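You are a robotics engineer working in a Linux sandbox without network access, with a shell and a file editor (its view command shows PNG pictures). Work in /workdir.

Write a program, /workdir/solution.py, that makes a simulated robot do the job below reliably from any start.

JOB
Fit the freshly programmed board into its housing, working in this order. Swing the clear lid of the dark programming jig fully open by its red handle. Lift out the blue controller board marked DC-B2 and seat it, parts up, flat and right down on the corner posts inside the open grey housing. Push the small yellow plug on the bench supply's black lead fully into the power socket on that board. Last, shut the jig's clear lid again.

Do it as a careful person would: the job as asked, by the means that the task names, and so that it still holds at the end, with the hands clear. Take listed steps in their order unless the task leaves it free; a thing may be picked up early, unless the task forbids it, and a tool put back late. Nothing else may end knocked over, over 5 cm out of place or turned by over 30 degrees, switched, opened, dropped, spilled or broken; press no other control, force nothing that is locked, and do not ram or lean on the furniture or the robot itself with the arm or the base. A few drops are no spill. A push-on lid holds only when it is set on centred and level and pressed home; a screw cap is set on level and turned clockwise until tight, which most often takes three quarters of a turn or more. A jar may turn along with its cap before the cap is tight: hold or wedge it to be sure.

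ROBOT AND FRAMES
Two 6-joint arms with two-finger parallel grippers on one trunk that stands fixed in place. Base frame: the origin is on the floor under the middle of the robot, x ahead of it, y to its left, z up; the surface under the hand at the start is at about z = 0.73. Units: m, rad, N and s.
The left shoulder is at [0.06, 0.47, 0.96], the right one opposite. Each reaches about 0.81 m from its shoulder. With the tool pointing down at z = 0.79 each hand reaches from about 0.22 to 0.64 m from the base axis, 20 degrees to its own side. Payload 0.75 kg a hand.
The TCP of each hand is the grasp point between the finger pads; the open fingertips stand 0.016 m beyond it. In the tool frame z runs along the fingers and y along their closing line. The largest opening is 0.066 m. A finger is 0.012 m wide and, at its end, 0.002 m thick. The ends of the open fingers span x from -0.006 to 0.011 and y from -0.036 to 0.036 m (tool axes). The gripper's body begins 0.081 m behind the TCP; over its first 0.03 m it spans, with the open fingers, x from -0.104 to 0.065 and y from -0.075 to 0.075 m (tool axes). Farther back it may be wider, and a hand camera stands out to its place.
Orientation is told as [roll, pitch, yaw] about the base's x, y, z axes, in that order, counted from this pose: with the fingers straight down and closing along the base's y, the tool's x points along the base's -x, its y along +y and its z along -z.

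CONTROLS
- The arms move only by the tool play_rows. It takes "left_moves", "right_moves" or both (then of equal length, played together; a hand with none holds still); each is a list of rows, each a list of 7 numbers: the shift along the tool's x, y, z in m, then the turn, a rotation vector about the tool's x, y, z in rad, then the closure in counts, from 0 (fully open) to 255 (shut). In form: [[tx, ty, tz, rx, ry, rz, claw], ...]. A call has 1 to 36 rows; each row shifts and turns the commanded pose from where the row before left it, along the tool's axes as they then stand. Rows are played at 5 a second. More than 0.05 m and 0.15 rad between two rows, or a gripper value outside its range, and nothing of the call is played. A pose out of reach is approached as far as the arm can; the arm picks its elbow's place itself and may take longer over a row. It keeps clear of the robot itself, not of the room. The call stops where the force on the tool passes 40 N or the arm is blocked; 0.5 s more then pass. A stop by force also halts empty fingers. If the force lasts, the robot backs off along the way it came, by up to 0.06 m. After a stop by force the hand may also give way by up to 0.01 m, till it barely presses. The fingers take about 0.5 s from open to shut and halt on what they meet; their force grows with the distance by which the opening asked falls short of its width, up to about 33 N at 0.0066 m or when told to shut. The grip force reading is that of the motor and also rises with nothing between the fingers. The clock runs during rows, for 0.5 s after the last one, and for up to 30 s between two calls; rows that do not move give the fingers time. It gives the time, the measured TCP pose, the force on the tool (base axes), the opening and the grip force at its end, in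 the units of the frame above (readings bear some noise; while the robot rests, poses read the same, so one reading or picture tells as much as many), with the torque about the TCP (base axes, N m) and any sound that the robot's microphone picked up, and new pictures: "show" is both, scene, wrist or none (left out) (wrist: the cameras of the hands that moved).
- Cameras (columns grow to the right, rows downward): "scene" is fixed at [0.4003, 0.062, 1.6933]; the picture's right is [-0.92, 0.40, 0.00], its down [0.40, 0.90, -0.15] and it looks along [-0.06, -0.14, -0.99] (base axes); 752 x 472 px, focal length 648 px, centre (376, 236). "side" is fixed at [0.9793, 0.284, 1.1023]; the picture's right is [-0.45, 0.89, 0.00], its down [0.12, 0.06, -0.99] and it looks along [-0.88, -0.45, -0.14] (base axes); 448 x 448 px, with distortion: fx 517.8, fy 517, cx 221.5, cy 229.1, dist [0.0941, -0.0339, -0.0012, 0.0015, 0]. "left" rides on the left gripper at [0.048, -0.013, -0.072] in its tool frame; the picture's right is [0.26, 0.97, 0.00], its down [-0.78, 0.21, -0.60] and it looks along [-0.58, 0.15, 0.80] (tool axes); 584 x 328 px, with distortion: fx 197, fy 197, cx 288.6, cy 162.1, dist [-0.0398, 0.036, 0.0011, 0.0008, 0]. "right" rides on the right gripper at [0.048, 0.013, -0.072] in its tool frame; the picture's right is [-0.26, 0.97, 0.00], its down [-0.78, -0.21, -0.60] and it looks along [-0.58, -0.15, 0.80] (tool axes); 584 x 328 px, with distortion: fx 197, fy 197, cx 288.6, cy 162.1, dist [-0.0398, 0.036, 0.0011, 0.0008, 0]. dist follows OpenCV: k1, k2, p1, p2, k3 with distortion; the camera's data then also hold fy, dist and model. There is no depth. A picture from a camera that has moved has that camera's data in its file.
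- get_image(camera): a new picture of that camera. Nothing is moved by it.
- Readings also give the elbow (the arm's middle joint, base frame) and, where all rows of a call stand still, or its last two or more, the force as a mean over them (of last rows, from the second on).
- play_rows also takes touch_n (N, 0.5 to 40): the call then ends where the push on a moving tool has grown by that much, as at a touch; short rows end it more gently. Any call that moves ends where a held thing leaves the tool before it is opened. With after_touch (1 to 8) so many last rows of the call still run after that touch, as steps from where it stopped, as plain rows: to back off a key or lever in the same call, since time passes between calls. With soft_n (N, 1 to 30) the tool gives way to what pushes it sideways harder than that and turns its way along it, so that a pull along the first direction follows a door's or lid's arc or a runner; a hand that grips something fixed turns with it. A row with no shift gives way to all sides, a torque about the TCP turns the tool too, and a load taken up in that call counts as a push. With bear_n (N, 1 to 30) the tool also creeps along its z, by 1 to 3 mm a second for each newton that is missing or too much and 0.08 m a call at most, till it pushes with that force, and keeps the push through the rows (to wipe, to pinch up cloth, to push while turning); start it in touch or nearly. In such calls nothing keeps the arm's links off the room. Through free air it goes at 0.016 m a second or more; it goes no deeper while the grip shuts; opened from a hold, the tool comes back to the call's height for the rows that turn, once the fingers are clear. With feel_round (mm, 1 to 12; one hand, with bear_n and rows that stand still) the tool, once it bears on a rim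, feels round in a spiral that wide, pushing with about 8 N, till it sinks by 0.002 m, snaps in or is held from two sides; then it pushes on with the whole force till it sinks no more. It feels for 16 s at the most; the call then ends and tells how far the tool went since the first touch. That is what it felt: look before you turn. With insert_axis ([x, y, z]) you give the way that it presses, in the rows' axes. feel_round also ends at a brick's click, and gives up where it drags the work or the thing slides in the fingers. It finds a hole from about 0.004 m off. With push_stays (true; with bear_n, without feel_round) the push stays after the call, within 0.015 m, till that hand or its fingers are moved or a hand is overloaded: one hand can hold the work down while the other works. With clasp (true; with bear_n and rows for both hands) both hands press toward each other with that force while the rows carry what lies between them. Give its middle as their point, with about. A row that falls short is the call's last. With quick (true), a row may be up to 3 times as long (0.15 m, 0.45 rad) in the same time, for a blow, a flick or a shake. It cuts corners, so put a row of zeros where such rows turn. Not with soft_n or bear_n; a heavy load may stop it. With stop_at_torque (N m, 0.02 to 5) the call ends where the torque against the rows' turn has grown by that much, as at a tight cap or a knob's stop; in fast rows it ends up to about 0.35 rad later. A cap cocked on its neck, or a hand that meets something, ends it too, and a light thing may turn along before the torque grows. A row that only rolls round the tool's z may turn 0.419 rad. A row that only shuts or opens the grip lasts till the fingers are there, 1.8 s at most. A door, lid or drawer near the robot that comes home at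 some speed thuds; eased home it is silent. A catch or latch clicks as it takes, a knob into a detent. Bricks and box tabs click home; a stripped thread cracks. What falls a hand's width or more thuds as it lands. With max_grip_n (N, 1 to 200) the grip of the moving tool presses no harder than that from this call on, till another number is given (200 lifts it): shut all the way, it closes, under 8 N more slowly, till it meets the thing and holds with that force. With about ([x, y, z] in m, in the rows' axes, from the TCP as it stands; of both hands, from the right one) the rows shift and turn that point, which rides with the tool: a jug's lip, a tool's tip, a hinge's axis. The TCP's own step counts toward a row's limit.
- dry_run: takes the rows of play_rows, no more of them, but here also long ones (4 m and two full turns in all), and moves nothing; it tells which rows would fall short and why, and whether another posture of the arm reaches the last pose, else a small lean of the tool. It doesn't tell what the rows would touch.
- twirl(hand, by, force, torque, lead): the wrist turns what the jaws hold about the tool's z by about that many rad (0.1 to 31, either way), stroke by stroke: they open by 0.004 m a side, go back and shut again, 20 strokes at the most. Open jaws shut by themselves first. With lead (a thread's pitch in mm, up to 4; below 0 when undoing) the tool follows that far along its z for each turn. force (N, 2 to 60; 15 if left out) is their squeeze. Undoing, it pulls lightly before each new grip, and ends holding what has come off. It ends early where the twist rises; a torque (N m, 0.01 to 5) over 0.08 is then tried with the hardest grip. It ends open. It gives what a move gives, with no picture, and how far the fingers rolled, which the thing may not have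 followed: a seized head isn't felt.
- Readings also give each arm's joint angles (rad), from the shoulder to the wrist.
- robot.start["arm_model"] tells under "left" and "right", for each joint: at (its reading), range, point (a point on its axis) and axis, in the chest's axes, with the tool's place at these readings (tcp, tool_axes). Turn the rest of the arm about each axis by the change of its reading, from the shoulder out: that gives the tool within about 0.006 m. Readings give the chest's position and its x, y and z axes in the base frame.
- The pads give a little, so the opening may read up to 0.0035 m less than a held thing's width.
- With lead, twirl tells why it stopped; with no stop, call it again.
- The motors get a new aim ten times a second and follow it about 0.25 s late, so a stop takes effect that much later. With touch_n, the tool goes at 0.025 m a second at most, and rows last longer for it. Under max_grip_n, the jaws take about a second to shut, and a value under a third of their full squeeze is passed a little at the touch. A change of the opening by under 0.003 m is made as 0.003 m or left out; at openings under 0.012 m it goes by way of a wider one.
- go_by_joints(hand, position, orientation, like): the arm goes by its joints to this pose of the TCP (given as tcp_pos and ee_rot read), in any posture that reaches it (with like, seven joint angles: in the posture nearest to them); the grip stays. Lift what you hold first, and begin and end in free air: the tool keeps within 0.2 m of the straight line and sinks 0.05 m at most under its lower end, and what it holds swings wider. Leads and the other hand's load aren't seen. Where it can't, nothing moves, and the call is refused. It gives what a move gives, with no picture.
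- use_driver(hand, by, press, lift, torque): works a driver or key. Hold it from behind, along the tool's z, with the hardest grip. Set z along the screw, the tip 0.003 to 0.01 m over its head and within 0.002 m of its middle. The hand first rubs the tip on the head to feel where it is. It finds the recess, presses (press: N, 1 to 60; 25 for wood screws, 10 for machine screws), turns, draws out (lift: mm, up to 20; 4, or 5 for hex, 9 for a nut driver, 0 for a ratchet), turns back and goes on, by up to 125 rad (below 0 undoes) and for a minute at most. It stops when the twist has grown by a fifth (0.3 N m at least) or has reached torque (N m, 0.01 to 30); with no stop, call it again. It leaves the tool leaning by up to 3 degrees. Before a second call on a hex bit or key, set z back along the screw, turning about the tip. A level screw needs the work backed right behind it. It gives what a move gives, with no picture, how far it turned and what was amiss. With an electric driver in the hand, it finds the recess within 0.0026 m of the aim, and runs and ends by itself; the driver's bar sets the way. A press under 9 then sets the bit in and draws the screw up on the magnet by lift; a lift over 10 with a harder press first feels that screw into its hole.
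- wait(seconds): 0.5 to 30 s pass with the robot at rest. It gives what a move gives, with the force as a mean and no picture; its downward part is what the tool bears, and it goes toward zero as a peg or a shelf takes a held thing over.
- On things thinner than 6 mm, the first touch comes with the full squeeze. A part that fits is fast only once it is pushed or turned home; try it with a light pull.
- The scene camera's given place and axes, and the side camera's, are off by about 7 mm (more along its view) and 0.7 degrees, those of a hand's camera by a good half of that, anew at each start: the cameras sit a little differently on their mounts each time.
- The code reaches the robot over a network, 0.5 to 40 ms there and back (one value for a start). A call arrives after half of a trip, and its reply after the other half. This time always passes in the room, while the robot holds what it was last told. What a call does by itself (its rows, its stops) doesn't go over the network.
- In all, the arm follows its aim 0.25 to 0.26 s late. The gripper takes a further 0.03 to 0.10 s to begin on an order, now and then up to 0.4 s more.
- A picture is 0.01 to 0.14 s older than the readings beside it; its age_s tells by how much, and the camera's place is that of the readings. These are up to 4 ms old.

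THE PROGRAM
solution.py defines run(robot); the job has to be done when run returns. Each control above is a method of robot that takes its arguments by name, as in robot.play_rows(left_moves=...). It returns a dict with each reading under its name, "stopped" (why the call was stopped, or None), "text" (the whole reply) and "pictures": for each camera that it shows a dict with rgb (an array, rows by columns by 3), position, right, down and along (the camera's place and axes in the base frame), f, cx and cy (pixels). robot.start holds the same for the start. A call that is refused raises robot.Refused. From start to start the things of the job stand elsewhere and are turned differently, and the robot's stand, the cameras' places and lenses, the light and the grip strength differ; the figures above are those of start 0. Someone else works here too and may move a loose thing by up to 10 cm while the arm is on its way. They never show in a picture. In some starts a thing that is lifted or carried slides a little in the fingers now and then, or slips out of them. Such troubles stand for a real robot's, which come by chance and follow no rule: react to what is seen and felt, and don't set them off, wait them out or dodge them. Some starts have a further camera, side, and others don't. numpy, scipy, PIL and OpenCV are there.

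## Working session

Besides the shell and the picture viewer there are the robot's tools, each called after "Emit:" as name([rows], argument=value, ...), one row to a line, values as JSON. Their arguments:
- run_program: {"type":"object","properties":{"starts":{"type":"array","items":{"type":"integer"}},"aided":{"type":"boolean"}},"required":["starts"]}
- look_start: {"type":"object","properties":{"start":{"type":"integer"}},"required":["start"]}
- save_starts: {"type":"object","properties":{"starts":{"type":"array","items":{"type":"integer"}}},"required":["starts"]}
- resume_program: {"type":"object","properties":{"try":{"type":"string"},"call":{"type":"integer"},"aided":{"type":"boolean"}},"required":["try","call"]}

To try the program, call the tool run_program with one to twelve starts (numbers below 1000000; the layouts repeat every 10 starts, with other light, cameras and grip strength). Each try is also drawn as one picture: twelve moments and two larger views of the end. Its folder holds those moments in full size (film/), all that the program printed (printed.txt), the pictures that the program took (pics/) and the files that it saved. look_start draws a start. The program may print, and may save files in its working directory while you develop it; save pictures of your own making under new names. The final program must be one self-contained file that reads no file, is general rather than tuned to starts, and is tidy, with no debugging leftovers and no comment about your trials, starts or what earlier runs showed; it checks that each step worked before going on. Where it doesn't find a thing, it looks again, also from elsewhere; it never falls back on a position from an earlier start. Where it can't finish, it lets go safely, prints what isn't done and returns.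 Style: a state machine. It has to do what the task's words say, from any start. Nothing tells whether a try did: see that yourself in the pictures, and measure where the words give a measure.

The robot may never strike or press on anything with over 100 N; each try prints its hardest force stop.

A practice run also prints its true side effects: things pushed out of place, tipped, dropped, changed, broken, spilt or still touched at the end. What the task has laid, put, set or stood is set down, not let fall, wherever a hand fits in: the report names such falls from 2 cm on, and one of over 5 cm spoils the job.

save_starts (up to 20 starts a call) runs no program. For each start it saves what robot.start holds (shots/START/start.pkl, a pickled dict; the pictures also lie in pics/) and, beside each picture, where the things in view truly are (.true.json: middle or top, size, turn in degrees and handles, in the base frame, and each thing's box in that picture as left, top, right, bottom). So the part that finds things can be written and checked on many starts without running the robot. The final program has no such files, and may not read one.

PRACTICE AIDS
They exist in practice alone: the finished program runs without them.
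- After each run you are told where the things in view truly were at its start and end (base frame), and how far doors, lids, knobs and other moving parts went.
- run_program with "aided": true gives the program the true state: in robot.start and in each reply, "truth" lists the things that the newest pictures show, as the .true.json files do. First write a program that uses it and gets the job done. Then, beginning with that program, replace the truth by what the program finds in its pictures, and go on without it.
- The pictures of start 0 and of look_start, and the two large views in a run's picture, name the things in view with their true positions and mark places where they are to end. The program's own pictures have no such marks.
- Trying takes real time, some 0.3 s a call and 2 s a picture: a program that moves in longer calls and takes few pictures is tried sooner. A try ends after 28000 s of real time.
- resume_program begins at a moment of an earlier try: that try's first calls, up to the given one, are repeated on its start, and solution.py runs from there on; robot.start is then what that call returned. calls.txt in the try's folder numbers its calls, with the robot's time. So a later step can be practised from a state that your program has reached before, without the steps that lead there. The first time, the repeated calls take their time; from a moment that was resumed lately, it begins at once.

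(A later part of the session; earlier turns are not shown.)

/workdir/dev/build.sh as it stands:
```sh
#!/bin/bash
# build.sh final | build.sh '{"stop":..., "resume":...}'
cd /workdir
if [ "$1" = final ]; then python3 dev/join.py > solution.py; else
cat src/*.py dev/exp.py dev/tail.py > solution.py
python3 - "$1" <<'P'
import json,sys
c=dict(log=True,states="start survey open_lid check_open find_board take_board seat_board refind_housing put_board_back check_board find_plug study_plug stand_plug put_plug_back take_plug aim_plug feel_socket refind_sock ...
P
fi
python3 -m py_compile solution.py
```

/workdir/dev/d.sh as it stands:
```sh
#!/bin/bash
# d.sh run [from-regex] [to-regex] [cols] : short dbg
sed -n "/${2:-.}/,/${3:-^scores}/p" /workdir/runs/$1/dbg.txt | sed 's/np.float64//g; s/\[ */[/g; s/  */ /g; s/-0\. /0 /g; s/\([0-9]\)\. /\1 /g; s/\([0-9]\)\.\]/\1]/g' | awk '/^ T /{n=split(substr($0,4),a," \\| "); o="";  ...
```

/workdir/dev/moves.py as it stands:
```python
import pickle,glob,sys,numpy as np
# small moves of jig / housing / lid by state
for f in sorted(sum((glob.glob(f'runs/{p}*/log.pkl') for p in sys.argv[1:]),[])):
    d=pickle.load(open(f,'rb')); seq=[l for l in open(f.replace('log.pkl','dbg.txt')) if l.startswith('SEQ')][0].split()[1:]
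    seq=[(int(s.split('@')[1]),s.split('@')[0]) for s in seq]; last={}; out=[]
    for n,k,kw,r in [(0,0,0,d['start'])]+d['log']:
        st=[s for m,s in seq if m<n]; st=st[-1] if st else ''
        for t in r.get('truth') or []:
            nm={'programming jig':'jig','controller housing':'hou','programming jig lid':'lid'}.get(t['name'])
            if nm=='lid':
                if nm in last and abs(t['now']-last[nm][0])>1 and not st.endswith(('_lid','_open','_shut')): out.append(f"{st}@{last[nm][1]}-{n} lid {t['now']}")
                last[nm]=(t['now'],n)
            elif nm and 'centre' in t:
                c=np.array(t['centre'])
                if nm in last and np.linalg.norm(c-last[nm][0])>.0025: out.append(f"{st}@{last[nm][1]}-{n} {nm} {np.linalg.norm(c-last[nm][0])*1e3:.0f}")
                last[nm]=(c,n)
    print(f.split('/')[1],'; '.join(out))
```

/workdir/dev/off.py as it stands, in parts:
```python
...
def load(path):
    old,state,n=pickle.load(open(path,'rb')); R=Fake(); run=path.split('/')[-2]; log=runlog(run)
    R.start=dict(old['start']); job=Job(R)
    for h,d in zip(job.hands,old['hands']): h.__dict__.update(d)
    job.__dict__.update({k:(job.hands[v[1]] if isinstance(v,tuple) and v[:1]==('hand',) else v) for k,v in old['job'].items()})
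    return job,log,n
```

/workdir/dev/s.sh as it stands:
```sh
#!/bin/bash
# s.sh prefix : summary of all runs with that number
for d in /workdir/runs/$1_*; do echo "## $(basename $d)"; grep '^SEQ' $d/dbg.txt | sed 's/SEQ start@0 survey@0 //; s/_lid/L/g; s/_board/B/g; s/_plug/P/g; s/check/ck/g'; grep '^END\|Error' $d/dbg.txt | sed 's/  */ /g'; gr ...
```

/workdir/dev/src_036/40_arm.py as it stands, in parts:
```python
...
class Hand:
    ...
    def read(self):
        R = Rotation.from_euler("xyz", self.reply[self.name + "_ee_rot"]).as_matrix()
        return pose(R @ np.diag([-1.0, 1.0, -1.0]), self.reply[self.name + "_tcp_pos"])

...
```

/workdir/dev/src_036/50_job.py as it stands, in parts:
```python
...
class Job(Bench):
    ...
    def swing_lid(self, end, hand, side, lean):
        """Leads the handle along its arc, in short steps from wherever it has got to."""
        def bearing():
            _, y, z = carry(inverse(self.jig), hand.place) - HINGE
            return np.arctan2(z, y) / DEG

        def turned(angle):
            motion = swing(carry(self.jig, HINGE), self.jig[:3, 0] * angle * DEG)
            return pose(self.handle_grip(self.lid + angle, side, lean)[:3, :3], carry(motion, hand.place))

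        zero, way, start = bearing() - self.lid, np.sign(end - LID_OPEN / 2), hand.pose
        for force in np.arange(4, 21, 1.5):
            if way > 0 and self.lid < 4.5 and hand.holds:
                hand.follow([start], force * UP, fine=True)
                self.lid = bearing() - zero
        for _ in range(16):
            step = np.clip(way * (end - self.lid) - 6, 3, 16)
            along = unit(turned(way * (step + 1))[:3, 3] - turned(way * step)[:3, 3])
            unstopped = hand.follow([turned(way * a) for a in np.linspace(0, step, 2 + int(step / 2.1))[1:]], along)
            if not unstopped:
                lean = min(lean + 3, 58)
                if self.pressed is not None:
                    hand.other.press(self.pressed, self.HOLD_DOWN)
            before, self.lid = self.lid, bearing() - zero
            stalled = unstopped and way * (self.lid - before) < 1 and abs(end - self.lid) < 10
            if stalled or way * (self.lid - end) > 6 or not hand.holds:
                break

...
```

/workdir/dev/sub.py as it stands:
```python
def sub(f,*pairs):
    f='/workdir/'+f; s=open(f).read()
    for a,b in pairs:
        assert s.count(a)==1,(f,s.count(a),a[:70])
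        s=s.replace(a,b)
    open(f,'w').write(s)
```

Emit:
run_program(starts=[200,208], aided=true)

```text
start 200: the program ran to its end; ended at 94 s after 45 calls; force stops 0; side effects: none; picture: runs/037_start200/film.png
truly, at the start (base frame, m): programming jig lid middle [0.487, 0.036, 0.843], turned to -0.0 degrees (shut 0.0, open 95.0); controller board middle [0.484, 0.039, 0.823], turned -135.0 degrees; controller housing top [0.375, -0.12, 0.741], turned -135.0 degrees; supply lead plug middle [0.441, -0.17, 0.748], turned -67.0 degrees; programming jig power button middle [0.367, 0.038, 0.758], slid to -0.0 (shut 0.0, open 0.002); firmware dial middle [0.396, 0.078, 0.76], turned to 0.0 degrees (shut 0.0, open 90.0); controller housing middle [0.375, -0.12, 0.746], turned -135.0 degrees; jig test key middle [0.45, 0.121, 0.75], slid to -0.0 (shut 0.0, open 0.002); memory chip middle [0.365, -0.314, 0.734], turned -138.0 degrees; programming jig middle [0.491, 0.032, 0.788], turned -135.0 degrees; jig program key middle [0.477, 0.148, 0.75], slid to -0.0 (shut 0.0, open 0.002); memory chip middle [0.333, -0.346, 0.734], turned -135.0 degrees; programming jig plug middle [0.558, -0.163, 0.751], turned -135.0 degrees; programming jig cord middle [0.537, -0.094, 0.746]; memory chip middle [0.301, -0.378, 0.734], turned -132.0 degrees; housing cover middle [0.12, -0.262, 0.734], turned -135.0 degrees
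truly, at the end (base frame, m): programming jig lid middle [0.546, -0.023, 0.918], turned to 95.0 degrees (shut 0.0, open 95.0); controller board middle [0.484, 0.04, 0.824], turned -136.0 degrees; controller housing top [0.375, -0.12, 0.741], turned -135.0 degrees; supply lead plug middle [0.441, -0.17, 0.748], turned -67.0 degrees; jig program key middle [0.478, 0.15, 0.75], slid to -0.0 (shut 0.0, open 0.002); jig test key middle [0.451, 0.123, 0.75], slid to -0.0 (shut 0.0, open 0.002); firmware dial middle [0.396, 0.081, 0.76], turned to 0.0 degrees (shut 0.0, open 90.0); programming jig middle [0.491, 0.033, 0.788], turned -136.0 degrees; programming jig power button middle [0.367, 0.041, 0.758], slid to -0.0 (shut 0.0, open 0.002); programming jig plug middle [0.558, -0.162, 0.751], turned -135.0 degrees; programming jig cord middle [0.536, -0.093, 0.746]; supply lead middle [0.623, -0.155, 0.739]; bench power supply power button middle [0.724, -0.178, 0.758], slid to -0.0 (shut 0.0, open 0.002); controller housing middle [0.375, -0.12, 0.746], turned -135.0 degrees; supply voltage dial middle [0.769, -0.121, 0.776], turned to 0.0 degrees (shut 0.0, open 120.0); bench power supply middle [0.821, -0.204, 0.803], turned -135.0 degrees
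truly, parts that move: programming jig lid turns from 0 (shut) to 95 (open) degrees: -0 at the start, -0 to 95 on the way, 95 at the end; programming jig power button slides from 0 (shut) to 2 (open) mm: -0 at the start, -0 to -0 on the way, -0 at the end; firmware dial turns from 0 (shut) to 90 (open) degrees: 0 at the start, 0 to 0 on the way, 0 at the end; jig test key slides from 0 (shut) to 2 (open) mm: -0 at the start, -0 to -0 on the way, -0 at the end; jig program key slides from 0 (shut) to 2 (open) mm: -0 at the start, -0 to -0 on the way, -0 at the end; chip erase key slides from 0 (shut) to 2 (open) mm: -0 at the start, -0 to -0 on the way, -0 at the end; chip write key slides from 0 (shut) to 2 (open) mm: -0 at the start, -0 to -0 on the way, -0 at the end; charger start key slides from 0 (shut) to 2 (open) mm: -0 at the start, -0 to -0 on the way, -0 at the end

start 208: the program ran to its end; ended at 86 s after 40 calls; force stops 0; side effects: none; picture: runs/037_start208/film.png
truly, at the start (base frame, m): programming jig lid middle [0.487, 0.036, 0.843], turned to -0.0 degrees (shut 0.0, open 95.0); controller board middle [0.484, 0.039, 0.823], turned -135.0 degrees; controller housing top [0.375, -0.12, 0.741], turned -135.0 degrees; supply lead plug middle [0.417, -0.246, 0.748], turned -105.0 degrees; programming jig power button middle [0.367, 0.039, 0.758], slid to -0.0 (shut 0.0, open 0.002); firmware dial middle [0.395, 0.078, 0.76], turned to 0.0 degrees (shut 0.0, open 90.0); jig test key middle [0.45, 0.121, 0.75], slid to -0.0 (shut 0.0, open 0.002); controller housing middle [0.375, -0.12, 0.746], turned -135.0 degrees; programming jig middle [0.491, 0.032, 0.788], turned -135.0 degrees; jig program key middle [0.477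, 0.148, 0.75], slid to -0.0 (shut 0.0, open 0.002); memory chip middle [0.365, -0.314, 0.734], turned -138.0 degrees; memory chip middle [0.333, -0.346, 0.734], turned -135.0 degrees; programming jig plug middle [0.558, -0.163, 0.751], turned -135.0 degrees; memory chip middle [0.301, -0.378, 0.734], turned -132.0 degrees; housing cover middle [0.12, -0.262, 0.734], turned -135.0 degrees; programming jig cord middle [0.536, -0.094, 0.745]
truly, at the end (base frame, m): programming jig lid middle [0.541, -0.017, 0.918], turned to 89.8 degrees (shut 0.0, open 95.0); controller board middle [0.484, 0.041, 0.824], turned -136.0 degrees; controller housing top [0.375, -0.12, 0.741], turned -135.0 degrees; supply lead plug middle [0.417, -0.246, 0.748], turned -105.0 degrees; firmware dial middle [0.396, 0.081, 0.76], turned to 0.0 degrees (shut 0.0, open 90.0); programming jig middle [0.491, 0.033, 0.788], turned -136.0 degrees; programming jig power button middle [0.367, 0.042, 0.758], slid to -0.0 (shut 0.0, open 0.002); programming jig plug middle [0.558, -0.162, 0.751], turned -135.0 degrees; programming jig cord middle [0.535, -0.094, 0.744]; supply lead middle [0.615, -0.179, 0.74]; controller housing middle [0.375, -0.12, 0.746], turned -135.0 degrees; bench power supply power button middle [0.724, -0.178, 0.758], slid to -0.0 (shut 0.0, open 0.002); supply voltage dial middle [0.769, -0.121, 0.776], turned to 0.0 degrees (shut 0.0, open 120.0); bench power supply middle [0.821, -0.204, 0.803], turned -135.0 degrees; memory chip middle [0.365, -0.314, 0.734], turned -138.0 degrees; terminal screwdriver middle [0.409, -0.381, 0.738], turned -140.0 degrees
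truly, parts that move: programming jig lid turns from 0 (shut) to 95 (open) degrees: -0 at the start, -0 to 89.8 on the way, 89.8 at the end; programming jig power button slides from 0 (shut) to 2 (open) mm: -0 at the start, -0 to -0 on the way, -0 at the end; firmware dial turns from 0 (shut) to 90 (open) degrees: 0 at the start, 0 to 0 on the way, 0 at the end; jig test key slides from 0 (shut) to 2 (open) mm: -0 at the start, -0 to -0 on the way, -0 at the end; jig program key slides from 0 (shut) to 2 (open) mm: -0 at the start, -0 to -0 on the way, -0 at the end; chip erase key slides from 0 (shut) to 2 (open) mm: -0 at the start, -0 to -0 on the way, -0 at the end; chip write key slides from 0 (shut) to 2 (open) mm: -0 at the start, -0 to -0 on the way, -0 at the end; chip socket lever turns from 0 (shut) to 85 (open) degrees: 85 at the start, 85 to 85 on the way, 85 at the end
```

```bash
cd /workdir && for r in 037_start200 037_start208; do dev/d.sh $r 'r grip .0,' '^END' 150 | tail -18; done; python3 - <<'E'
import pickle
for r in ('037_start200','037_start208'):
    d=pickle.load(open(f'/workdir/runs/{r}/log.pkl','rb'))
    print([(n,t['now']) for n,k,kw,x in d['log'] for t in x.get('truth') or [] if t['name']=='programming jig lid' and n>30])
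E
```

```text
29 r at [446.8 61.4 935.9] miss [3.5 -3 5.5] 1.4 F[0.5 -0.5 0.7] read [1.6 10.1 -9.8] w7.3 s0.525
30 r at [464.3 43.7 957.3] miss [3.7 -3.4 3.7] 1.6 F[0.6 -0.6 0.5] read [-1.6 6.5 -7.9] w7.3 s0.528
31 r at [485.7 21.7 972.9] miss [3.3 -2.6 1.8] 2.7 F[0.7 -0.7 0.3] read [11.4 15.2 -3.4] w7.5 s0.521
32 r at [509.1 -2.5 981.2] miss [3.5 -2.6 0.1] 3.4 F[0.7 -0.7 0.1] read [-4.4 3.8 7.1] w7.7 s0.514
33 r at [533 -27 981.1] miss [3.7 -3 -1.1] 2.8 F[0.7 -0.7 -0.2] read [-3.2 2.7 7.4] w9.0 s0.510
34 r at [535.8 -30.1 980.6] miss [3.4 -3.1 -1 ] 2.7 F[0.7 -0.7 -0.2] read [-5 1.8 7.8] w9.0 s0.509
35 r at [537.7 -31.9 980.3] miss [3.2 -3.3 -1.1] 2.6 F[0.7 -0.7 -0.2] read [-2.2 2.6 8.5] w9.0 s0.509
36 r at [540.2 -34.7 979.5] miss [2.6 -2.3 -0.7] 3.0 F[0.7 -0.7 -0.2] read [-6 0.9 9.1] w9.2 s0.508
37 r at [545 -39.4 978.5] miss [0.3 -0.3 -0.7] 2.4 F[0.7 -0.7 -0.3] read [-3 0.9 7.8] w9.5 s0.508
38 r at [550.2 -45.4 976.4] miss [-0.2 1 0 ] 2.6 F[0.7 -0.7 -0.3] read [-4 0.7 8.1] w9.7 s0.507
39 r at [551.3 -46.1 976 ] miss [3.8 -4.2 -2.1] 2.1 F[0.7 -0.7 -0.4] read [-4.6 4 8.6] w9.7 s0.506
41 r grip (0.034,) w33.8 0.1
42 r at [533.4 -103.7 1008.8] miss [-0.9 0.1 2.1] 0.4 w33.8 
43 l grip (0,) w0.0 26.1
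44 l at [427.4 177.1 866.9] miss [-0.9 -0.1 -3.1] 0.3 w0.0 
== check_open 44 lid 96
 T | brd 484,40,824 y-136 t0 | hou 375,-120,746 y-135 t0 | jig 491,33,788 y-136 t0 | lid 95.0 | plg 441,-170,748 y-67 t0
END board [-190.2 -36.1 78 ] t 0 plug [-206.8 -119.2 -76 ] t 0 done 0 200s
24 r at [446.6 65.1 877.5] miss [-1.7 0 -5.4] 1.0 F[0 0 7] read [-1.6 3.1 -10 ] w7.3 s0.528
25 r at [447 65.7 879.2] miss [-2.1 -0.6 -7.1] 1.4 F[0 0 8.5] read [2.5 6.5 -10.3] w7.3 s0.528
26 r at [447.9 66.4 881.4] miss [-3 -1.3 -9.3] 1.8 F[0 0 10] read [2.2 5.2 -12.6] w7.3 s0.528
27 r at [449 66.8 883.8] miss [-4.1 -1.7 -11.7] 2.1 F[0 0 11.5] read [-2.5 -5 -15.7] w7.3 s0.528
28 r at [456.2 57.1 910.8] miss [4.6 -2.3 8.8] 0.8 F[0.4 -0.4 0.8] read [4.1 13.1 -8.9] w7.3 s0.529
29 r at [471 42 938.4] miss [1.9 -1.8 3.8] 0.8 F[0.5 -0.5 0.7] read [9.9 16.7 -6.1] w6.9 s0.527
30 r at [491.4 20.8 960.7] miss [1 -0.6 2.2] 1.5 F[0.6 -0.6 0.5] read [-2.4 6 -7.5] w6.9 s0.528
31 r at [514.7 -2.7 974.5] miss [1.7 -1.8 1.8] 2.3 F[0.7 -0.7 0.3] read [16.2 20 -2.6] w7.3 s0.518
32 r at [539.6 -28.4 980.3] miss [1.8 -1.4 0.1] 3.1 F[0.7 -0.7 0 ] read [-1.2 6.8 5.8] w7.6 s0.510
33 r at [558.1 -46.9 978.6] miss [3.7 -4 -1 ] 3.2 F[0.7 -0.7 -0.2] read [1.4 9.8 7.4] w8.9 s0.504
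34 r at [559.6 -48.5 978.3] miss [3.5 -3.5 -1 ] 3.3 F[0.7 -0.7 -0.2] read [-0.1 7.2 7.6] w8.9 s0.505
36 r grip (0.034,) w33.7 0.2
37 r at [541.8 -105.1 1014.1] miss [-0.1 0.9 1.8] 0.8 w33.7 
38 l grip (0,) w0.0 26.0
39 l at [444.1 153.5 865.5] miss [-1.4 0.4 -3.8] 0.7 w0.0 
== check_open 39 lid 88
 T | brd 484,41,824 y-136 t0 | hou 375,-120,746 y-135 t0 | jig 491,33,788 y-136 t0 | lid 89.8 | plg 417,-246,748 y-105 t0
END board [-190.9 -36.8 78 ] t 0 plug [-277.6 -157.9 -76 ] t 0 done 0 182s
[(31, 57.2), (32, 71.1), (33, 84.6), (34, 86.2), (35, 87.2), (36, 88.7), (37, 91.3), (38, 94.6), (39, 95.0), (40, 95.0), (41, 95.0), (42, 95.0), (43, 95.0), (44, 95.0), (45, 95.0)]
[(31, 63.5), (32, 78.1), (33, 88.9), (34, 89.7), (35, 89.8), (36, 89.8), (37, 89.8), (38, 89.8), (39, 89.8), (40, 89.8)]
```

```bash
cd /workdir && python3 - <<'E'
exec(open('dev/sub.py').read())
sub('src/50_job.py',("np.clip(way * (end - self.lid) - 6, 3, 16)","np.clip(way * (end - self.lid) - 3, 5, 16)"))
E
dev/build.sh '{}'
```

```text
(no output)
```

Emit:
run_program(starts=[310,311,313,315,316,317,318,319], aided=true)

```text
start 310: the program ran to its end; ended at 319 s after 161 calls; force stops 0; side effects: none; picture: runs/038_start310/film.png
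truly, at the start (base frame, m): programming jig lid middle [0.487, 0.036, 0.843], turned to -0.0 degrees (shut 0.0, open 95.0); controller board middle [0.484, 0.039, 0.823], turned -135.0 degrees; controller housing top [0.375, -0.12, 0.741], turned -135.0 degrees; supply lead plug middle [0.441, -0.17, 0.748], turned -67.0 degrees; programming jig power button middle [0.367, 0.038, 0.758], slid to -0.0 (shut 0.0, open 0.002); firmware dial middle [0.396, 0.078, 0.76], turned to 0.0 degrees (shut 0.0, open 90.0); jig spring pins middle [0.484, 0.039, 0.813], slid to 0.0012 (shut 0.0, open 0.001); controller housing middle [0.375, -0.12, 0.746], turned -135.0 degrees; jig test key middle [0.45, 0.121, 0.75], slid to -0.0 (shut 0.0, open 0.002); programming jig middle [0.491, 0.032, 0.788], turned -135.0 degrees; jig program key middle [0.477, 0.148, 0.75], slid to -0.0 (shut 0.0, open 0.002); housing cover middle [0.12, -0.262, 0.734], turned -135.0 degrees; memory chip middle [0.365, -0.314, 0.734], turned -138.0 degrees; programming jig cord middle [0.537, -0.094, 0.746]; memory chip middle [0.333, -0.346, 0.734], turned -135.0 degrees; programming jig plug middle [0.558, -0.163, 0.751], turned -135.0 degrees
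truly, at the end (base frame, m): programming jig lid middle [0.487, 0.037, 0.843], turned to -0.0 degrees (shut 0.0, open 95.0); controller board middle [0.376, -0.118, 0.747], turned -135.0 degrees; controller housing top [0.375, -0.119, 0.741], turned -135.0 degrees; supply lead plug middle [0.399, -0.098, 0.772], turned -56.0 degrees; memory chip middle [0.333, -0.346, 0.734], turned -135.0 degrees; memory chip middle [0.301, -0.378, 0.734], turned -132.0 degrees; memory chip middle [0.365, -0.314, 0.734], turned -138.0 degrees; terminal screwdriver middle [0.409, -0.381, 0.738], turned -140.0 degrees; chip erase key middle [0.448, -0.479, 0.762], slid to -0.0 (shut 0.0, open 0.002); chip write key middle [0.473, -0.453, 0.762], slid to -0.0 (shut 0.0, open 0.002); lithium cell middle [0.218, -0.464, 0.739], turned -133.0 degrees; lithium cell middle [0.183, -0.428, 0.739], turned -131.0 degrees; lithium cell middle [0.25, -0.496, 0.739], turned -135.0 degrees; chip socket lever middle [0.51, -0.547, 0.814], turned to 85.0 degrees (shut 0.0, open 85.0); charger start key middle [0.358, -0.569, 0.76], slid to -0.0 (shut 0.0, open 0.002); charger storage key middle [0.322, -0.604, 0.76], slid to -0.0 (shut 0.0, open 0.002)
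truly, parts that move: programming jig lid turns from 0 (shut) to 95 (open) degrees: -0 at the start, -0 to 95 on the way, -0 at the end; programming jig power button slides from 0 (shut) to 2 (open) mm: -0 at the start, -0 to -0 on the way, -0 at the end; firmware dial turns from 0 (shut) to 90 (open) degrees: 0 at the start, 0 to 0 on the way, 0 at the end; jig spring pins slides from 0 (shut) to 1 (open) mm: 1.2 at the start, -0 to 1.2 on the way, -0 at the end; jig test key slides from 0 (shut) to 2 (open) mm: -0 at the start, -0 to -0 on the way, -0 at the end; jig program key slides from 0 (shut) to 2 (open) mm: -0 at the start, -0 to -0 on the way, -0 at the end; chip erase key slides from 0 (shut) to 2 (open) mm: -0 at the start, -0 to -0 on the way, -0 at the end; chip write key slides from 0 (shut) to 2 (open) mm: -0 at the start, -0 to -0 on the way, -0 at the end

start 311: the program ran to its end; ended at 338 s after 174 calls; force stops 0; side effects: none; picture: runs/038_start311/film.png
truly, at the start (base frame, m): programming jig lid middle [0.522, 0.072, 0.843], turned to -0.0 degrees (shut 0.0, open 95.0); controller board middle [0.52, 0.074, 0.823], turned -135.0 degrees; controller housing top [0.41, -0.085, 0.741], turned -135.0 degrees; supply lead plug middle [0.443, -0.199, 0.748], turned 125.0 degrees; programming jig power button middle [0.403, 0.074, 0.758], slid to -0.0 (shut 0.0, open 0.002); firmware dial middle [0.431, 0.114, 0.76], turned to 0.0 degrees (shut 0.0, open 90.0); controller housing middle [0.41, -0.085, 0.746], turned -135.0 degrees; housing cover middle [0.156, -0.226, 0.734], turned -135.0 degrees; jig test key middle [0.485, 0.157, 0.75], slid to -0.0 (shut 0.0, open 0.002); programming jig middle [0.527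, 0.067, 0.788], turned -135.0 degrees; memory chip middle [0.4, -0.279, 0.734], turned -138.0 degrees; jig program key middle [0.512, 0.183, 0.75], slid to -0.0 (shut 0.0, open 0.002); memory chip middle [0.368, -0.31, 0.734], turned -135.0 degrees; memory chip middle [0.337, -0.342, 0.734], turned -132.0 degrees
truly, at the end (base frame, m): programming jig lid middle [0.521, 0.074, 0.843], turned to -0.0 degrees (shut 0.0, open 95.0); controller board middle [0.411, -0.083, 0.747], turned -135.0 degrees; controller housing top [0.41, -0.085, 0.741], turned -135.0 degrees; supply lead plug middle [0.433, -0.063, 0.772], turned 73.0 degrees; memory chip middle [0.337, -0.342, 0.734], turned -132.0 degrees; memory chip middle [0.368, -0.31, 0.734], turned -135.0 degrees; lithium cell middle [0.254, -0.428, 0.739], turned -133.0 degrees; lithium cell middle [0.218, -0.393, 0.739], turned -131.0 degrees; lithium cell middle [0.286, -0.46, 0.739], turned -135.0 degrees; memory chip middle [0.4, -0.279, 0.734], turned -138.0 degrees; chip erase key middle [0.483, -0.443, 0.762], slid to -0.0 (shut 0.0, open 0.002); charger start key middle [0.393, -0.533, 0.76], slid to -0.0 (shut 0.0, open 0.002); terminal screwdriver middle [0.444, -0.346, 0.738], turned -140.0 degrees; chip write key middle [0.508, -0.418, 0.762], slid to -0.0 (shut 0.0, open 0.002); charger storage key middle [0.358, -0.569, 0.76], slid to -0.0 (shut 0.0, open 0.002); chip socket lever middle [0.546, -0.512, 0.814], turned to 85.0 degrees (shut 0.0, open 85.0)
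truly, parts that move: programming jig lid turns from 0 (shut) to 95 (open) degrees: -0 at the start, -0 to 95 on the way, -0 at the end; programming jig power button slides from 0 (shut) to 2 (open) mm: -0 at the start, -0 to -0 on the way, -0 at the end; firmware dial turns from 0 (shut) to 90 (open) degrees: 0 at the start, 0 to 0 on the way, 0 at the end; jig test key slides from 0 (shut) to 2 (open) mm: -0 at the start, -0 to -0 on the way, -0 at the end; jig program key slides from 0 (shut) to 2 (open) mm: -0 at the start, -0 to -0 on the way, -0 at the end; chip erase key slides from 0 (shut) to 2 (open) mm: -0 at the start, -0 to -0 on the way, -0 at the end; charger start key slides from 0 (shut) to 2 (open) mm: -0 at the start, -0 to -0 on the way, -0 at the end; chip write key slides from 0 (shut) to 2 (open) mm: -0 at the start, -0 to -0 on the way, -0 at the end

start 313: the program ran to its end; ended at 320 s after 157 calls; force stops 0; side effects: none; picture: runs/038_start313/film.png
truly, at the start (base frame, m): programming jig lid middle [0.452, 0.001, 0.843], turned to -0.0 degrees (shut 0.0, open 95.0); controller board middle [0.449, 0.004, 0.823], turned -135.0 degrees; controller housing top [0.339, -0.155, 0.741], turned -135.0 degrees; supply lead plug middle [0.44, -0.271, 0.748], turned -122.0 degrees; jig spring pins middle [0.449, 0.004, 0.813], slid to 0.0012 (shut 0.0, open 0.001); firmware dial middle [0.36, 0.043, 0.76], turned to 0.0 degrees (shut 0.0, open 90.0); programming jig power button middle [0.332, 0.003, 0.758], slid to -0.0 (shut 0.0, open 0.002); controller housing middle [0.339, -0.155, 0.746], turned -135.0 degrees; jig test key middle [0.415, 0.086, 0.75], slid to -0.0 (shut 0.0, open 0.002); programming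 jig middle [0.456, -0.003, 0.788], turned -135.0 degrees; jig program key middle [0.442, 0.113, 0.75], slid to -0.0 (shut 0.0, open 0.002); programming jig cord middle [0.501, -0.129, 0.746]; memory chip middle [0.33, -0.349, 0.734], turned -138.0 degrees; programming jig plug middle [0.523, -0.198, 0.751], turned -135.0 degrees; housing cover middle [0.085, -0.297, 0.734], turned -135.0 degrees; memory chip middle [0.298, -0.381, 0.734], turned -135.0 degrees
truly, at the end (base frame, m): programming jig lid middle [0.451, 0.003, 0.843], turned to -0.0 degrees (shut 0.0, open 95.0); controller board middle [0.341, -0.153, 0.747], turned -135.0 degrees; controller housing top [0.34, -0.155, 0.741], turned -135.0 degrees; supply lead plug middle [0.364, -0.133, 0.772], turned 169.0 degrees; memory chip middle [0.298, -0.381, 0.734], turned -135.0 degrees; memory chip middle [0.33, -0.349, 0.734], turned -138.0 degrees; memory chip middle [0.266, -0.413, 0.734], turned -132.0 degrees; terminal screwdriver middle [0.374, -0.416, 0.738], turned -140.0 degrees; chip write key middle [0.438, -0.489, 0.762], slid to -0.0 (shut 0.0, open 0.002); chip erase key middle [0.412, -0.514, 0.762], slid to -0.0 (shut 0.0, open 0.002); chip socket lever middle [0.475, -0.582, 0.814], turned to 85.0 degrees (shut 0.0, open 85.0); lithium cell middle [0.183, -0.499, 0.739], turned -133.0 degrees; lithium cell middle [0.215, -0.531, 0.739], turned -135.0 degrees; lithium cell middle [0.148, -0.464, 0.739], turned -131.0 degrees; charger start key middle [0.323, -0.604, 0.76], slid to -0.0 (shut 0.0, open 0.002); chip programmer middle [0.46, -0.551, 0.75], turned -135.0 degrees
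truly, parts that move: programming jig lid turns from 0 (shut) to 95 (open) degrees: -0 at the start, -0 to 95 on the way, -0 at the end; jig spring pins slides from 0 (shut) to 1 (open) mm: 1.2 at the start, -0 to 1.2 on the way, -0 at the end; firmware dial turns from 0 (shut) to 90 (open) degrees: 0 at the start, 0 to 0 on the way, 0 at the end; programming jig power button slides from 0 (shut) to 2 (open) mm: -0 at the start, -0 to -0 on the way, -0 at the end; jig test key slides from 0 (shut) to 2 (open) mm: -0 at the start, -0 to -0 on the way, -0 at the end; jig program key slides from 0 (shut) to 2 (open) mm: -0 at the start, -0 to -0 on the way, -0 at the end; chip write key slides from 0 (shut) to 2 (open) mm: -0 at the start, -0 to -0 on the way, -0 at the end; chip erase key slides from 0 (shut) to 2 (open) mm: -0 at the start, -0 to -0 on the way, -0 at the end

start 315: the program ran to its end; ended at 328 s after 158 calls; force stops 0; side effects: none; picture: runs/038_start315/film.png
truly, at the start (base frame, m): programming jig lid middle [0.522, 0.072, 0.843], turned to -0.0 degrees (shut 0.0, open 95.0); controller board middle [0.52, 0.074, 0.823], turned -135.0 degrees; controller housing top [0.41, -0.085, 0.741], turned -135.0 degrees; supply lead plug middle [0.624, -0.174, 0.748], turned 128.0 degrees; programming jig power button middle [0.403, 0.074, 0.758], slid to -0.0 (shut 0.0, open 0.002); firmware dial middle [0.431, 0.114, 0.76], turned to 0.0 degrees (shut 0.0, open 90.0); controller housing middle [0.41, -0.085, 0.746], turned -135.0 degrees; jig test key middle [0.485, 0.157, 0.75], slid to -0.0 (shut 0.0, open 0.002); programming jig middle [0.527, 0.067, 0.788], turned -135.0 degrees; jig program key middle [0.512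, 0.183, 0.75], slid to -0.0 (shut 0.0, open 0.002); housing cover middle [0.156, -0.226, 0.734], turned -135.0 degrees; memory chip middle [0.4, -0.279, 0.734], turned -138.0 degrees
truly, at the end (base frame, m): programming jig lid middle [0.522, 0.073, 0.843], turned to -0.0 degrees (shut 0.0, open 95.0); controller board middle [0.408, -0.083, 0.747], turned -135.0 degrees; controller housing top [0.41, -0.084, 0.741], turned -135.0 degrees; supply lead plug middle [0.43, -0.063, 0.772], turned 143.0 degrees; memory chip middle [0.337, -0.342, 0.734], turned -132.0 degrees; lithium cell middle [0.254, -0.428, 0.739], turned -133.0 degrees; memory chip middle [0.368, -0.31, 0.734], turned -135.0 degrees; lithium cell middle [0.218, -0.393, 0.739], turned -131.0 degrees; lithium cell middle [0.286, -0.46, 0.739], turned -135.0 degrees; memory chip middle [0.4, -0.279, 0.734], turned -138.0 degrees; chip erase key middle [0.483, -0.443, 0.762], slid to -0.0 (shut 0.0, open 0.002); charger start key middle [0.393, -0.533, 0.76], slid to -0.0 (shut 0.0, open 0.002); chip write key middle [0.508, -0.418, 0.762], slid to -0.0 (shut 0.0, open 0.002); terminal screwdriver middle [0.444, -0.346, 0.738], turned -140.0 degrees; charger storage key middle [0.358, -0.569, 0.76], slid to -0.0 (shut 0.0, open 0.002); housing cover middle [0.156, -0.226, 0.734], turned -135.0 degrees
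truly, parts that move: programming jig lid turns from 0 (shut) to 95 (open) degrees: -0 at the start, -0 to 95 on the way, -0 at the end; programming jig power button slides from 0 (shut) to 2 (open) mm: -0 at the start, -0 to -0 on the way, -0 at the end; firmware dial turns from 0 (shut) to 90 (open) degrees: 0 at the start, 0 to 0 on the way, 0 at the end; jig test key slides from 0 (shut) to 2 (open) mm: -0 at the start, -0 to -0 on the way, -0 at the end; jig program key slides from 0 (shut) to 2 (open) mm: -0 at the start, -0 to -0 on the way, -0 at the end; chip erase key slides from 0 (shut) to 2 (open) mm: -0 at the start, -0 to -0 on the way, -0 at the end; charger start key slides from 0 (shut) to 2 (open) mm: -0 at the start, -0 to -0 on the way, -0 at the end; charger storage key slides from 0 (shut) to 2 (open) mm: -0 at the start, -0 to -0 on the way, -0 at the end

start 316: the program ran to its end; ended at 321 s after 157 calls; force stops 0; side effects: none; picture: runs/038_start316/film.png
truly, at the start (base frame, m): programming jig lid middle [0.558, 0.036, 0.843], turned to -0.0 degrees (shut 0.0, open 95.0); controller board middle [0.555, 0.039, 0.823], turned -135.0 degrees; controller housing top [0.445, -0.12, 0.741], turned -135.0 degrees; supply lead plug middle [0.558, -0.238, 0.748], turned -11.0 degrees; programming jig power button middle [0.438, 0.038, 0.758], slid to -0.0 (shut 0.0, open 0.002); firmware dial middle [0.466, 0.078, 0.76], turned to 0.0 degrees (shut 0.0, open 90.0); controller housing middle [0.445, -0.12, 0.746], turned -135.0 degrees; jig test key middle [0.521, 0.121, 0.75], slid to -0.0 (shut 0.0, open 0.002); housing cover middle [0.191, -0.262, 0.734], turned -135.0 degrees; programming jig middle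 [0.562, 0.032, 0.788], turned -135.0 degrees
truly, at the end (base frame, m): programming jig lid middle [0.558, 0.037, 0.843], turned to -0.0 degrees (shut 0.0, open 95.0); controller board middle [0.451, -0.117, 0.747], turned -134.0 degrees; controller housing top [0.449, -0.118, 0.741], turned -134.0 degrees; supply lead plug middle [0.474, -0.097, 0.772], turned -48.0 degrees; lithium cell middle [0.254, -0.428, 0.739], turned -131.0 degrees; memory chip middle [0.372, -0.378, 0.734], turned -132.0 degrees; lithium cell middle [0.289, -0.464, 0.739], turned -133.0 degrees; memory chip middle [0.404, -0.346, 0.734], turned -135.0 degrees; lithium cell middle [0.321, -0.496, 0.739], turned -135.0 degrees; housing cover middle [0.191, -0.262, 0.734], turned -135.0 degrees; memory chip middle [0.436, -0.314, 0.734], turned -138.0 degrees; terminal screwdriver middle [0.48, -0.381, 0.738], turned -140.0 degrees; key fob middle [0.173, -0.538, 0.733], turned -120.0 degrees; charger start key middle [0.429, -0.569, 0.76], slid to -0.0 (shut 0.0, open 0.002); chip erase key middle [0.518, -0.479, 0.762], slid to -0.0 (shut 0.0, open 0.002); chip write key middle [0.544, -0.453, 0.762], slid to -0.0 (shut 0.0, open 0.002)
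truly, parts that move: programming jig lid turns from 0 (shut) to 95 (open) degrees: -0 at the start, -0 to 95 on the way, -0 at the end; programming jig power button slides from 0 (shut) to 2 (open) mm: -0 at the start, -0 to -0 on the way, -0 at the end; firmware dial turns from 0 (shut) to 90 (open) degrees: 0 at the start, 0 to 0 on the way, 0 at the end; jig test key slides from 0 (shut) to 2 (open) mm: -0 at the start, -0 to -0 on the way, -0 at the end; chip erase key slides from 0 (shut) to 2 (open) mm: -0 at the start, -0 to -0 on the way, -0 at the end; charger start key slides from 0 (shut) to 2 (open) mm: -0 at the start, -0 to -0 on the way, -0 at the end; chip write key slides from 0 (shut) to 2 (open) mm: -0 at the start, -0 to -0 on the way, -0 at the end; jig program key slides from 0 (shut) to 2 (open) mm: -0 at the start, -0 to -0 on the way, -0 at the end

start 317: the program ran to its end; ended at 368 s after 178 calls; force stops 0; side effects: none; picture: runs/038_start317/film.png
truly, at the start (base frame, m): programming jig lid middle [0.522, 0.072, 0.843], turned to -0.0 degrees (shut 0.0, open 95.0); controller board middle [0.52, 0.074, 0.823], turned -135.0 degrees; controller housing top [0.41, -0.085, 0.741], turned -135.0 degrees; supply lead plug middle [0.548, -0.312, 0.748], turned -66.0 degrees; firmware dial middle [0.431, 0.114, 0.76], turned to 0.0 degrees (shut 0.0, open 90.0); programming jig power button middle [0.403, 0.074, 0.758], slid to -0.0 (shut 0.0, open 0.002); jig test key middle [0.485, 0.157, 0.75], slid to -0.0 (shut 0.0, open 0.002); controller housing middle [0.41, -0.085, 0.746], turned -135.0 degrees; programming jig middle [0.527, 0.067, 0.788], turned -135.0 degrees; jig program key middle [0.512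, 0.184, 0.75], slid to -0.0 (shut 0.0, open 0.002); housing cover middle [0.156, -0.226, 0.734], turned -135.0 degrees; memory chip middle [0.4, -0.279, 0.734], turned -138.0 degrees; memory chip middle [0.368, -0.31, 0.734], turned -135.0 degrees; memory chip middle [0.337, -0.342, 0.734], turned -132.0 degrees
truly, at the end (base frame, m): programming jig lid middle [0.522, 0.074, 0.843], turned to -0.0 degrees (shut 0.0, open 95.0); controller board middle [0.41, -0.085, 0.747], turned -135.0 degrees; controller housing top [0.41, -0.085, 0.741], turned -135.0 degrees; supply lead plug middle [0.432, -0.065, 0.772], turned -85.0 degrees; memory chip middle [0.337, -0.342, 0.734], turned -132.0 degrees; lithium cell middle [0.254, -0.428, 0.739], turned -133.0 degrees; lithium cell middle [0.219, -0.393, 0.739], turned -131.0 degrees; memory chip middle [0.368, -0.31, 0.734], turned -135.0 degrees; lithium cell middle [0.286, -0.46, 0.739], turned -135.0 degrees; memory chip middle [0.4, -0.279, 0.734], turned -138.0 degrees; charger start key middle [0.393, -0.533, 0.76], slid to -0.0 (shut 0.0, open 0.002); chip erase key middle [0.483, -0.443, 0.762], slid to -0.0 (shut 0.0, open 0.002); terminal screwdriver middle [0.444, -0.345, 0.738], turned -140.0 degrees; chip write key middle [0.508, -0.418, 0.762], slid to -0.0 (shut 0.0, open 0.002); charger storage key middle [0.358, -0.568, 0.76], slid to -0.0 (shut 0.0, open 0.002); housing cover middle [0.156, -0.226, 0.734], turned -135.0 degrees
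truly, parts that move: programming jig lid turns from 0 (shut) to 95 (open) degrees: -0 at the start, -0 to 95 on the way, -0 at the end; firmware dial turns from 0 (shut) to 90 (open) degrees: 0 at the start, 0 to 0 on the way, 0 at the end; programming jig power button slides from 0 (shut) to 2 (open) mm: -0 at the start, -0 to -0 on the way, -0 at the end; jig test key slides from 0 (shut) to 2 (open) mm: -0 at the start, -0 to -0 on the way, -0 at the end; jig program key slides from 0 (shut) to 2 (open) mm: -0 at the start, -0 to -0 on the way, -0 at the end; chip erase key slides from 0 (shut) to 2 (open) mm: -0 at the start, -0 to -0 on the way, -0 at the end; charger start key slides from 0 (shut) to 2 (open) mm: -0 at the start, -0 to -0 on the way, -0 at the end; chip write key slides from 0 (shut) to 2 (open) mm: -0 at the start, -0 to -0 on the way, -0 at the end

start 318: the program ran to its end; ended at 401 s after 205 calls; force stops 0; side effects: none; picture: runs/038_start318/film.png
truly, at the start (base frame, m): programming jig lid middle [0.487, 0.036, 0.843], turned to -0.0 degrees (shut 0.0, open 95.0); controller board middle [0.484, 0.039, 0.823], turned -135.0 degrees; controller housing top [0.375, -0.12, 0.741], turned -135.0 degrees; supply lead plug middle [0.417, -0.246, 0.748], turned -105.0 degrees; programming jig power button middle [0.367, 0.038, 0.758], slid to -0.0 (shut 0.0, open 0.002); controller housing middle [0.375, -0.12, 0.746], turned -135.0 degrees; firmware dial middle [0.396, 0.078, 0.76], turned to 0.0 degrees (shut 0.0, open 90.0); memory chip middle [0.365, -0.314, 0.734], turned -138.0 degrees; jig test key middle [0.45, 0.121, 0.75], slid to -0.0 (shut 0.0, open 0.002); memory chip middle [0.333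, -0.346, 0.734], turned -135.0 degrees; programming jig middle [0.491, 0.032, 0.788], turned -135.0 degrees; jig program key middle [0.477, 0.148, 0.75], slid to -0.0 (shut 0.0, open 0.002); programming jig plug middle [0.558, -0.163, 0.751], turned -135.0 degrees; memory chip middle [0.301, -0.378, 0.734], turned -132.0 degrees; housing cover middle [0.12, -0.262, 0.734], turned -135.0 degrees; programming jig cord middle [0.536, -0.094, 0.745]
truly, at the end (base frame, m): programming jig lid middle [0.546, -0.023, 0.918], turned to 95.0 degrees (shut 0.0, open 95.0); controller board middle [0.396, -0.262, 0.741], turned -147.0 degrees; controller housing top [0.374, -0.121, 0.741], turned -136.0 degrees; supply lead plug middle [0.424, -0.246, 0.762], turned -95.0 degrees; memory chip middle [0.301, -0.378, 0.734], turned -132.0 degrees; memory chip middle [0.333, -0.346, 0.734], turned -135.0 degrees; memory chip middle [0.366, -0.314, 0.735], turned -137.0 degrees; terminal screwdriver middle [0.409, -0.381, 0.738], turned -140.0 degrees; chip erase key middle [0.448, -0.479, 0.762], slid to -0.0 (shut 0.0, open 0.002); lithium cell middle [0.218, -0.464, 0.739], turned -133.0 degrees; chip write key middle [0.473, -0.453, 0.762], slid to -0.0 (shut 0.0, open 0.002); lithium cell middle [0.183, -0.428, 0.739], turned -131.0 degrees; lithium cell middle [0.25, -0.496, 0.739], turned -135.0 degrees; chip socket lever middle [0.51, -0.547, 0.814], turned to 85.0 degrees (shut 0.0, open 85.0); charger start key middle [0.358, -0.569, 0.76], slid to -0.0 (shut 0.0, open 0.002); charger storage key middle [0.322, -0.604, 0.76], slid to -0.0 (shut 0.0, open 0.002)
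truly, parts that move: programming jig lid turns from 0 (shut) to 95 (open) degrees: -0 at the start, -0 to 95 on the way, 95 at the end; programming jig power button slides from 0 (shut) to 2 (open) mm: -0 at the start, -0 to -0 on the way, -0 at the end; firmware dial turns from 0 (shut) to 90 (open) degrees: 0 at the start, 0 to 0 on the way, 0 at the end; jig test key slides from 0 (shut) to 2 (open) mm: -0 at the start, -0 to -0 on the way, -0 at the end; jig program key slides from 0 (shut) to 2 (open) mm: -0 at the start, -0 to -0 on the way, -0 at the end; chip erase key slides from 0 (shut) to 2 (open) mm: -0 at the start, -0 to -0 on the way, -0 at the end; chip write key slides from 0 (shut) to 2 (open) mm: -0 at the start, -0 to -0 on the way, -0 at the end; charger start key slides from 0 (shut) to 2 (open) mm: -0 at the start, -0 to -0 on the way, -0 at the end
Not done: plug the supply lead in; shut the jig's lid

start 319: the program ran to its end; ended at 308 s after 154 calls; force stops 0; side effects: none; picture: runs/038_start319/film.png
truly, at the start (base frame, m): programming jig lid middle [0.522, 0.072, 0.843], turned to -0.0 degrees (shut 0.0, open 95.0); controller board middle [0.52, 0.074, 0.823], turned -135.0 degrees; controller housing top [0.41, -0.085, 0.741], turned -135.0 degrees; supply lead plug middle [0.412, -0.236, 0.748], turned -61.0 degrees; programming jig power button middle [0.403, 0.074, 0.758], slid to -0.0 (shut 0.0, open 0.002); firmware dial middle [0.431, 0.114, 0.76], turned to 0.0 degrees (shut 0.0, open 90.0); controller housing middle [0.41, -0.085, 0.746], turned -135.0 degrees; housing cover middle [0.156, -0.226, 0.734], turned -135.0 degrees; jig test key middle [0.485, 0.157, 0.75], slid to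 -0.0 (shut 0.0, open 0.002); programming jig middle [0.527, 0.067, 0.788], turned -135.0 degrees; memory chip middle [0.4, -0.279, 0.734], turned -138.0 degrees; memory chip middle [0.368, -0.31, 0.734], turned -135.0 degrees; memory chip middle [0.337, -0.342, 0.734], turned -132.0 degrees; lithium cell middle [0.219, -0.393, 0.739], turned -131.0 degrees
truly, at the end (base frame, m): programming jig lid middle [0.522, 0.073, 0.843], turned to -0.0 degrees (shut 0.0, open 95.0); controller board middle [0.413, -0.084, 0.747], turned -135.0 degrees; controller housing top [0.411, -0.084, 0.741], turned -135.0 degrees; supply lead plug middle [0.435, -0.064, 0.772], turned -79.0 degrees; memory chip middle [0.337, -0.342, 0.734], turned -132.0 degrees; memory chip middle [0.368, -0.31, 0.734], turned -135.0 degrees; lithium cell middle [0.254, -0.428, 0.739], turned -133.0 degrees; lithium cell middle [0.219, -0.393, 0.739], turned -131.0 degrees; lithium cell middle [0.286, -0.46, 0.739], turned -135.0 degrees; memory chip middle [0.4, -0.279, 0.734], turned -138.0 degrees; chip erase key middle [0.483, -0.443, 0.762], slid to -0.0 (shut 0.0, open 0.002); terminal screwdriver middle [0.444, -0.345, 0.738], turned -140.0 degrees; charger start key middle [0.393, -0.533, 0.76], slid to -0.0 (shut 0.0, open 0.002); chip write key middle [0.508, -0.418, 0.762], slid to -0.0 (shut 0.0, open 0.002); chip socket lever middle [0.546, -0.512, 0.814], turned to 85.0 degrees (shut 0.0, open 85.0); charger storage key middle [0.358, -0.568, 0.76], slid to -0.0 (shut 0.0, open 0.002)
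truly, parts that move: programming jig lid turns from 0 (shut) to 95 (open) degrees: -0 at the start, -0 to 95 on the way, -0 at the end; programming jig power button slides from 0 (shut) to 2 (open) mm: -0 at the start, -0 to -0 on the way, -0 at the end; firmware dial turns from 0 (shut) to 90 (open) degrees: 0 at the start, 0 to 0 on the way, 0 at the end; jig test key slides from 0 (shut) to 2 (open) mm: -0 at the start, -0 to -0 on the way, -0 at the end; chip erase key slides from 0 (shut) to 2 (open) mm: -0 at the start, -0 to -0 on the way, -0 at the end; charger start key slides from 0 (shut) to 2 (open) mm: -0 at the start, -0 to -0 on the way, -0 at the end; chip write key slides from 0 (shut) to 2 (open) mm: -0 at the start, -0 to -0 on the way, -0 at the end; charger storage key slides from 0 (shut) to 2 (open) mm: -0 at the start, -0 to -0 on the way, -0 at the end
```

```bash
cd /workdir; dev/s.sh 038 | sed 's/feel_socket/feel/g'; python3 dev/moves.py 038
```

```text
## 038_start310
openL@4 ck_open@41 takeB@47 seatB@62 ckB@85 findP@90 studyP@92 takeP@98 aimP@111 feel@122 pushP@122 ckP@129 shutL@134 ck_shut@157 finish@160
END board [-1.4 0. 1. ] t 0 plug [ 0.4 -0.1 25. ] t 0 done 4 576s
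125 'snap';153 'click';

## 038_start311
openL@4 ck_open@40 takeB@46 seatB@61 ckB@82 findP@87 studyP@89 takeP@95 aimP@106 feel@117 pushP@117 aimP@126 feel@134 pushP@134 ckP@142 shutL@147 ck_shut@170 finish@173
END board [-2.1 -0.7 1. ] t 0 plug [-0.3 0.6 25. ] t 0 done 4 640s
138 'snap';166 'click';

## 038_start313
openL@4 ck_open@41 takeB@47 seatB@60 ckB@79 findP@84 studyP@86 takeP@92 aimP@106 feel@116 pushP@116 ckP@124 shutL@129 ck_shut@153 finish@156
END board [-2.1 -0.7 1. ] t 0 plug [ 0.4 -0.1 25. ] t 0 done 4 589s
120 'snap';149 'click';

## 038_start315
openL@4 ck_open@40 takeB@46 seatB@62 ckB@87 findP@92 studyP@94 takeP@100 aimP@112 feel@122 pushP@122 ckP@127 shutL@132 ck_shut@154 finish@157
END board [ 0.7 -2.1 1. ] t 0 plug [-0.3 0.6 25. ] t 0 done 4 610s
123 'snap';150 'click';

## 038_start316
openL@4 ck_open@39 takeB@45 seatB@59 ckB@81 findP@86 studyP@88 takeP@96 aimP@107 feel@118 pushP@118 ckP@124 shutL@129 ck_shut@153 finish@156
END board [-2.1 0.7 1. ] t 0 plug [ 0.4 -0.7 25. ] t 0 done 4 580s
120 'snap';150 'click';

## 038_start317
openL@4 ck_open@42 takeB@48 seatB@67 ckB@91 findP@96 studyP@98 takeP@104 aimP@119 feel@132 pushP@132 ckP@137 shutL@142 shutL@152 ck_shut@174 finish@177
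END board [0. 0. 1.] t 0 plug [-0.3 0.6 25. ] t 0 done 4 666s
133 'snap';170 'click';

## 038_start318
openL@4 ck_open@40 takeB@46 seatB@62 ckB@81 findP@86 studyP@88 takeP@94 aimP@105 feel@118 pushP@118 aimP@127 refind_socket@129 aimP@132 refind_socket@134 aimP@137 refind_socket@139 aimP@142 refind_socket@144 aimP@147 refind_socket@149 aimP@152 refind_socket@154 aimP@157 refind_socket@159 aimP@162 refind_socket@164 aimP@167 refind_socket@169 aimP@172 refind_socket@174 aimP@177 refind_socket@179 aimP@182 refind_socket@184 aimP@187 refind_socket@189 give_up@192 finish@202
END board [ 82.1 116.7 -5. ] t 5 plug [ 2.2 0.2 21. ] t 5 done 2 947s
127 'snap';

## 038_start319
openL@4 ck_open@39 takeB@45 seatB@60 ckB@80 findP@85 studyP@87 takeP@93 aimP@104 feel@115 pushP@115 ckP@123 shutL@128 ck_shut@150 finish@153
END board [-1.4 1.4 1. ] t 0 plug [-0.3 0.6 25. ] t 0 done 4 572s
119 'snap';146 'click';

038_start310 
038_start311 
038_start313 
038_start315 
038_start316 
038_start317 
038_start318 
038_start319 
```

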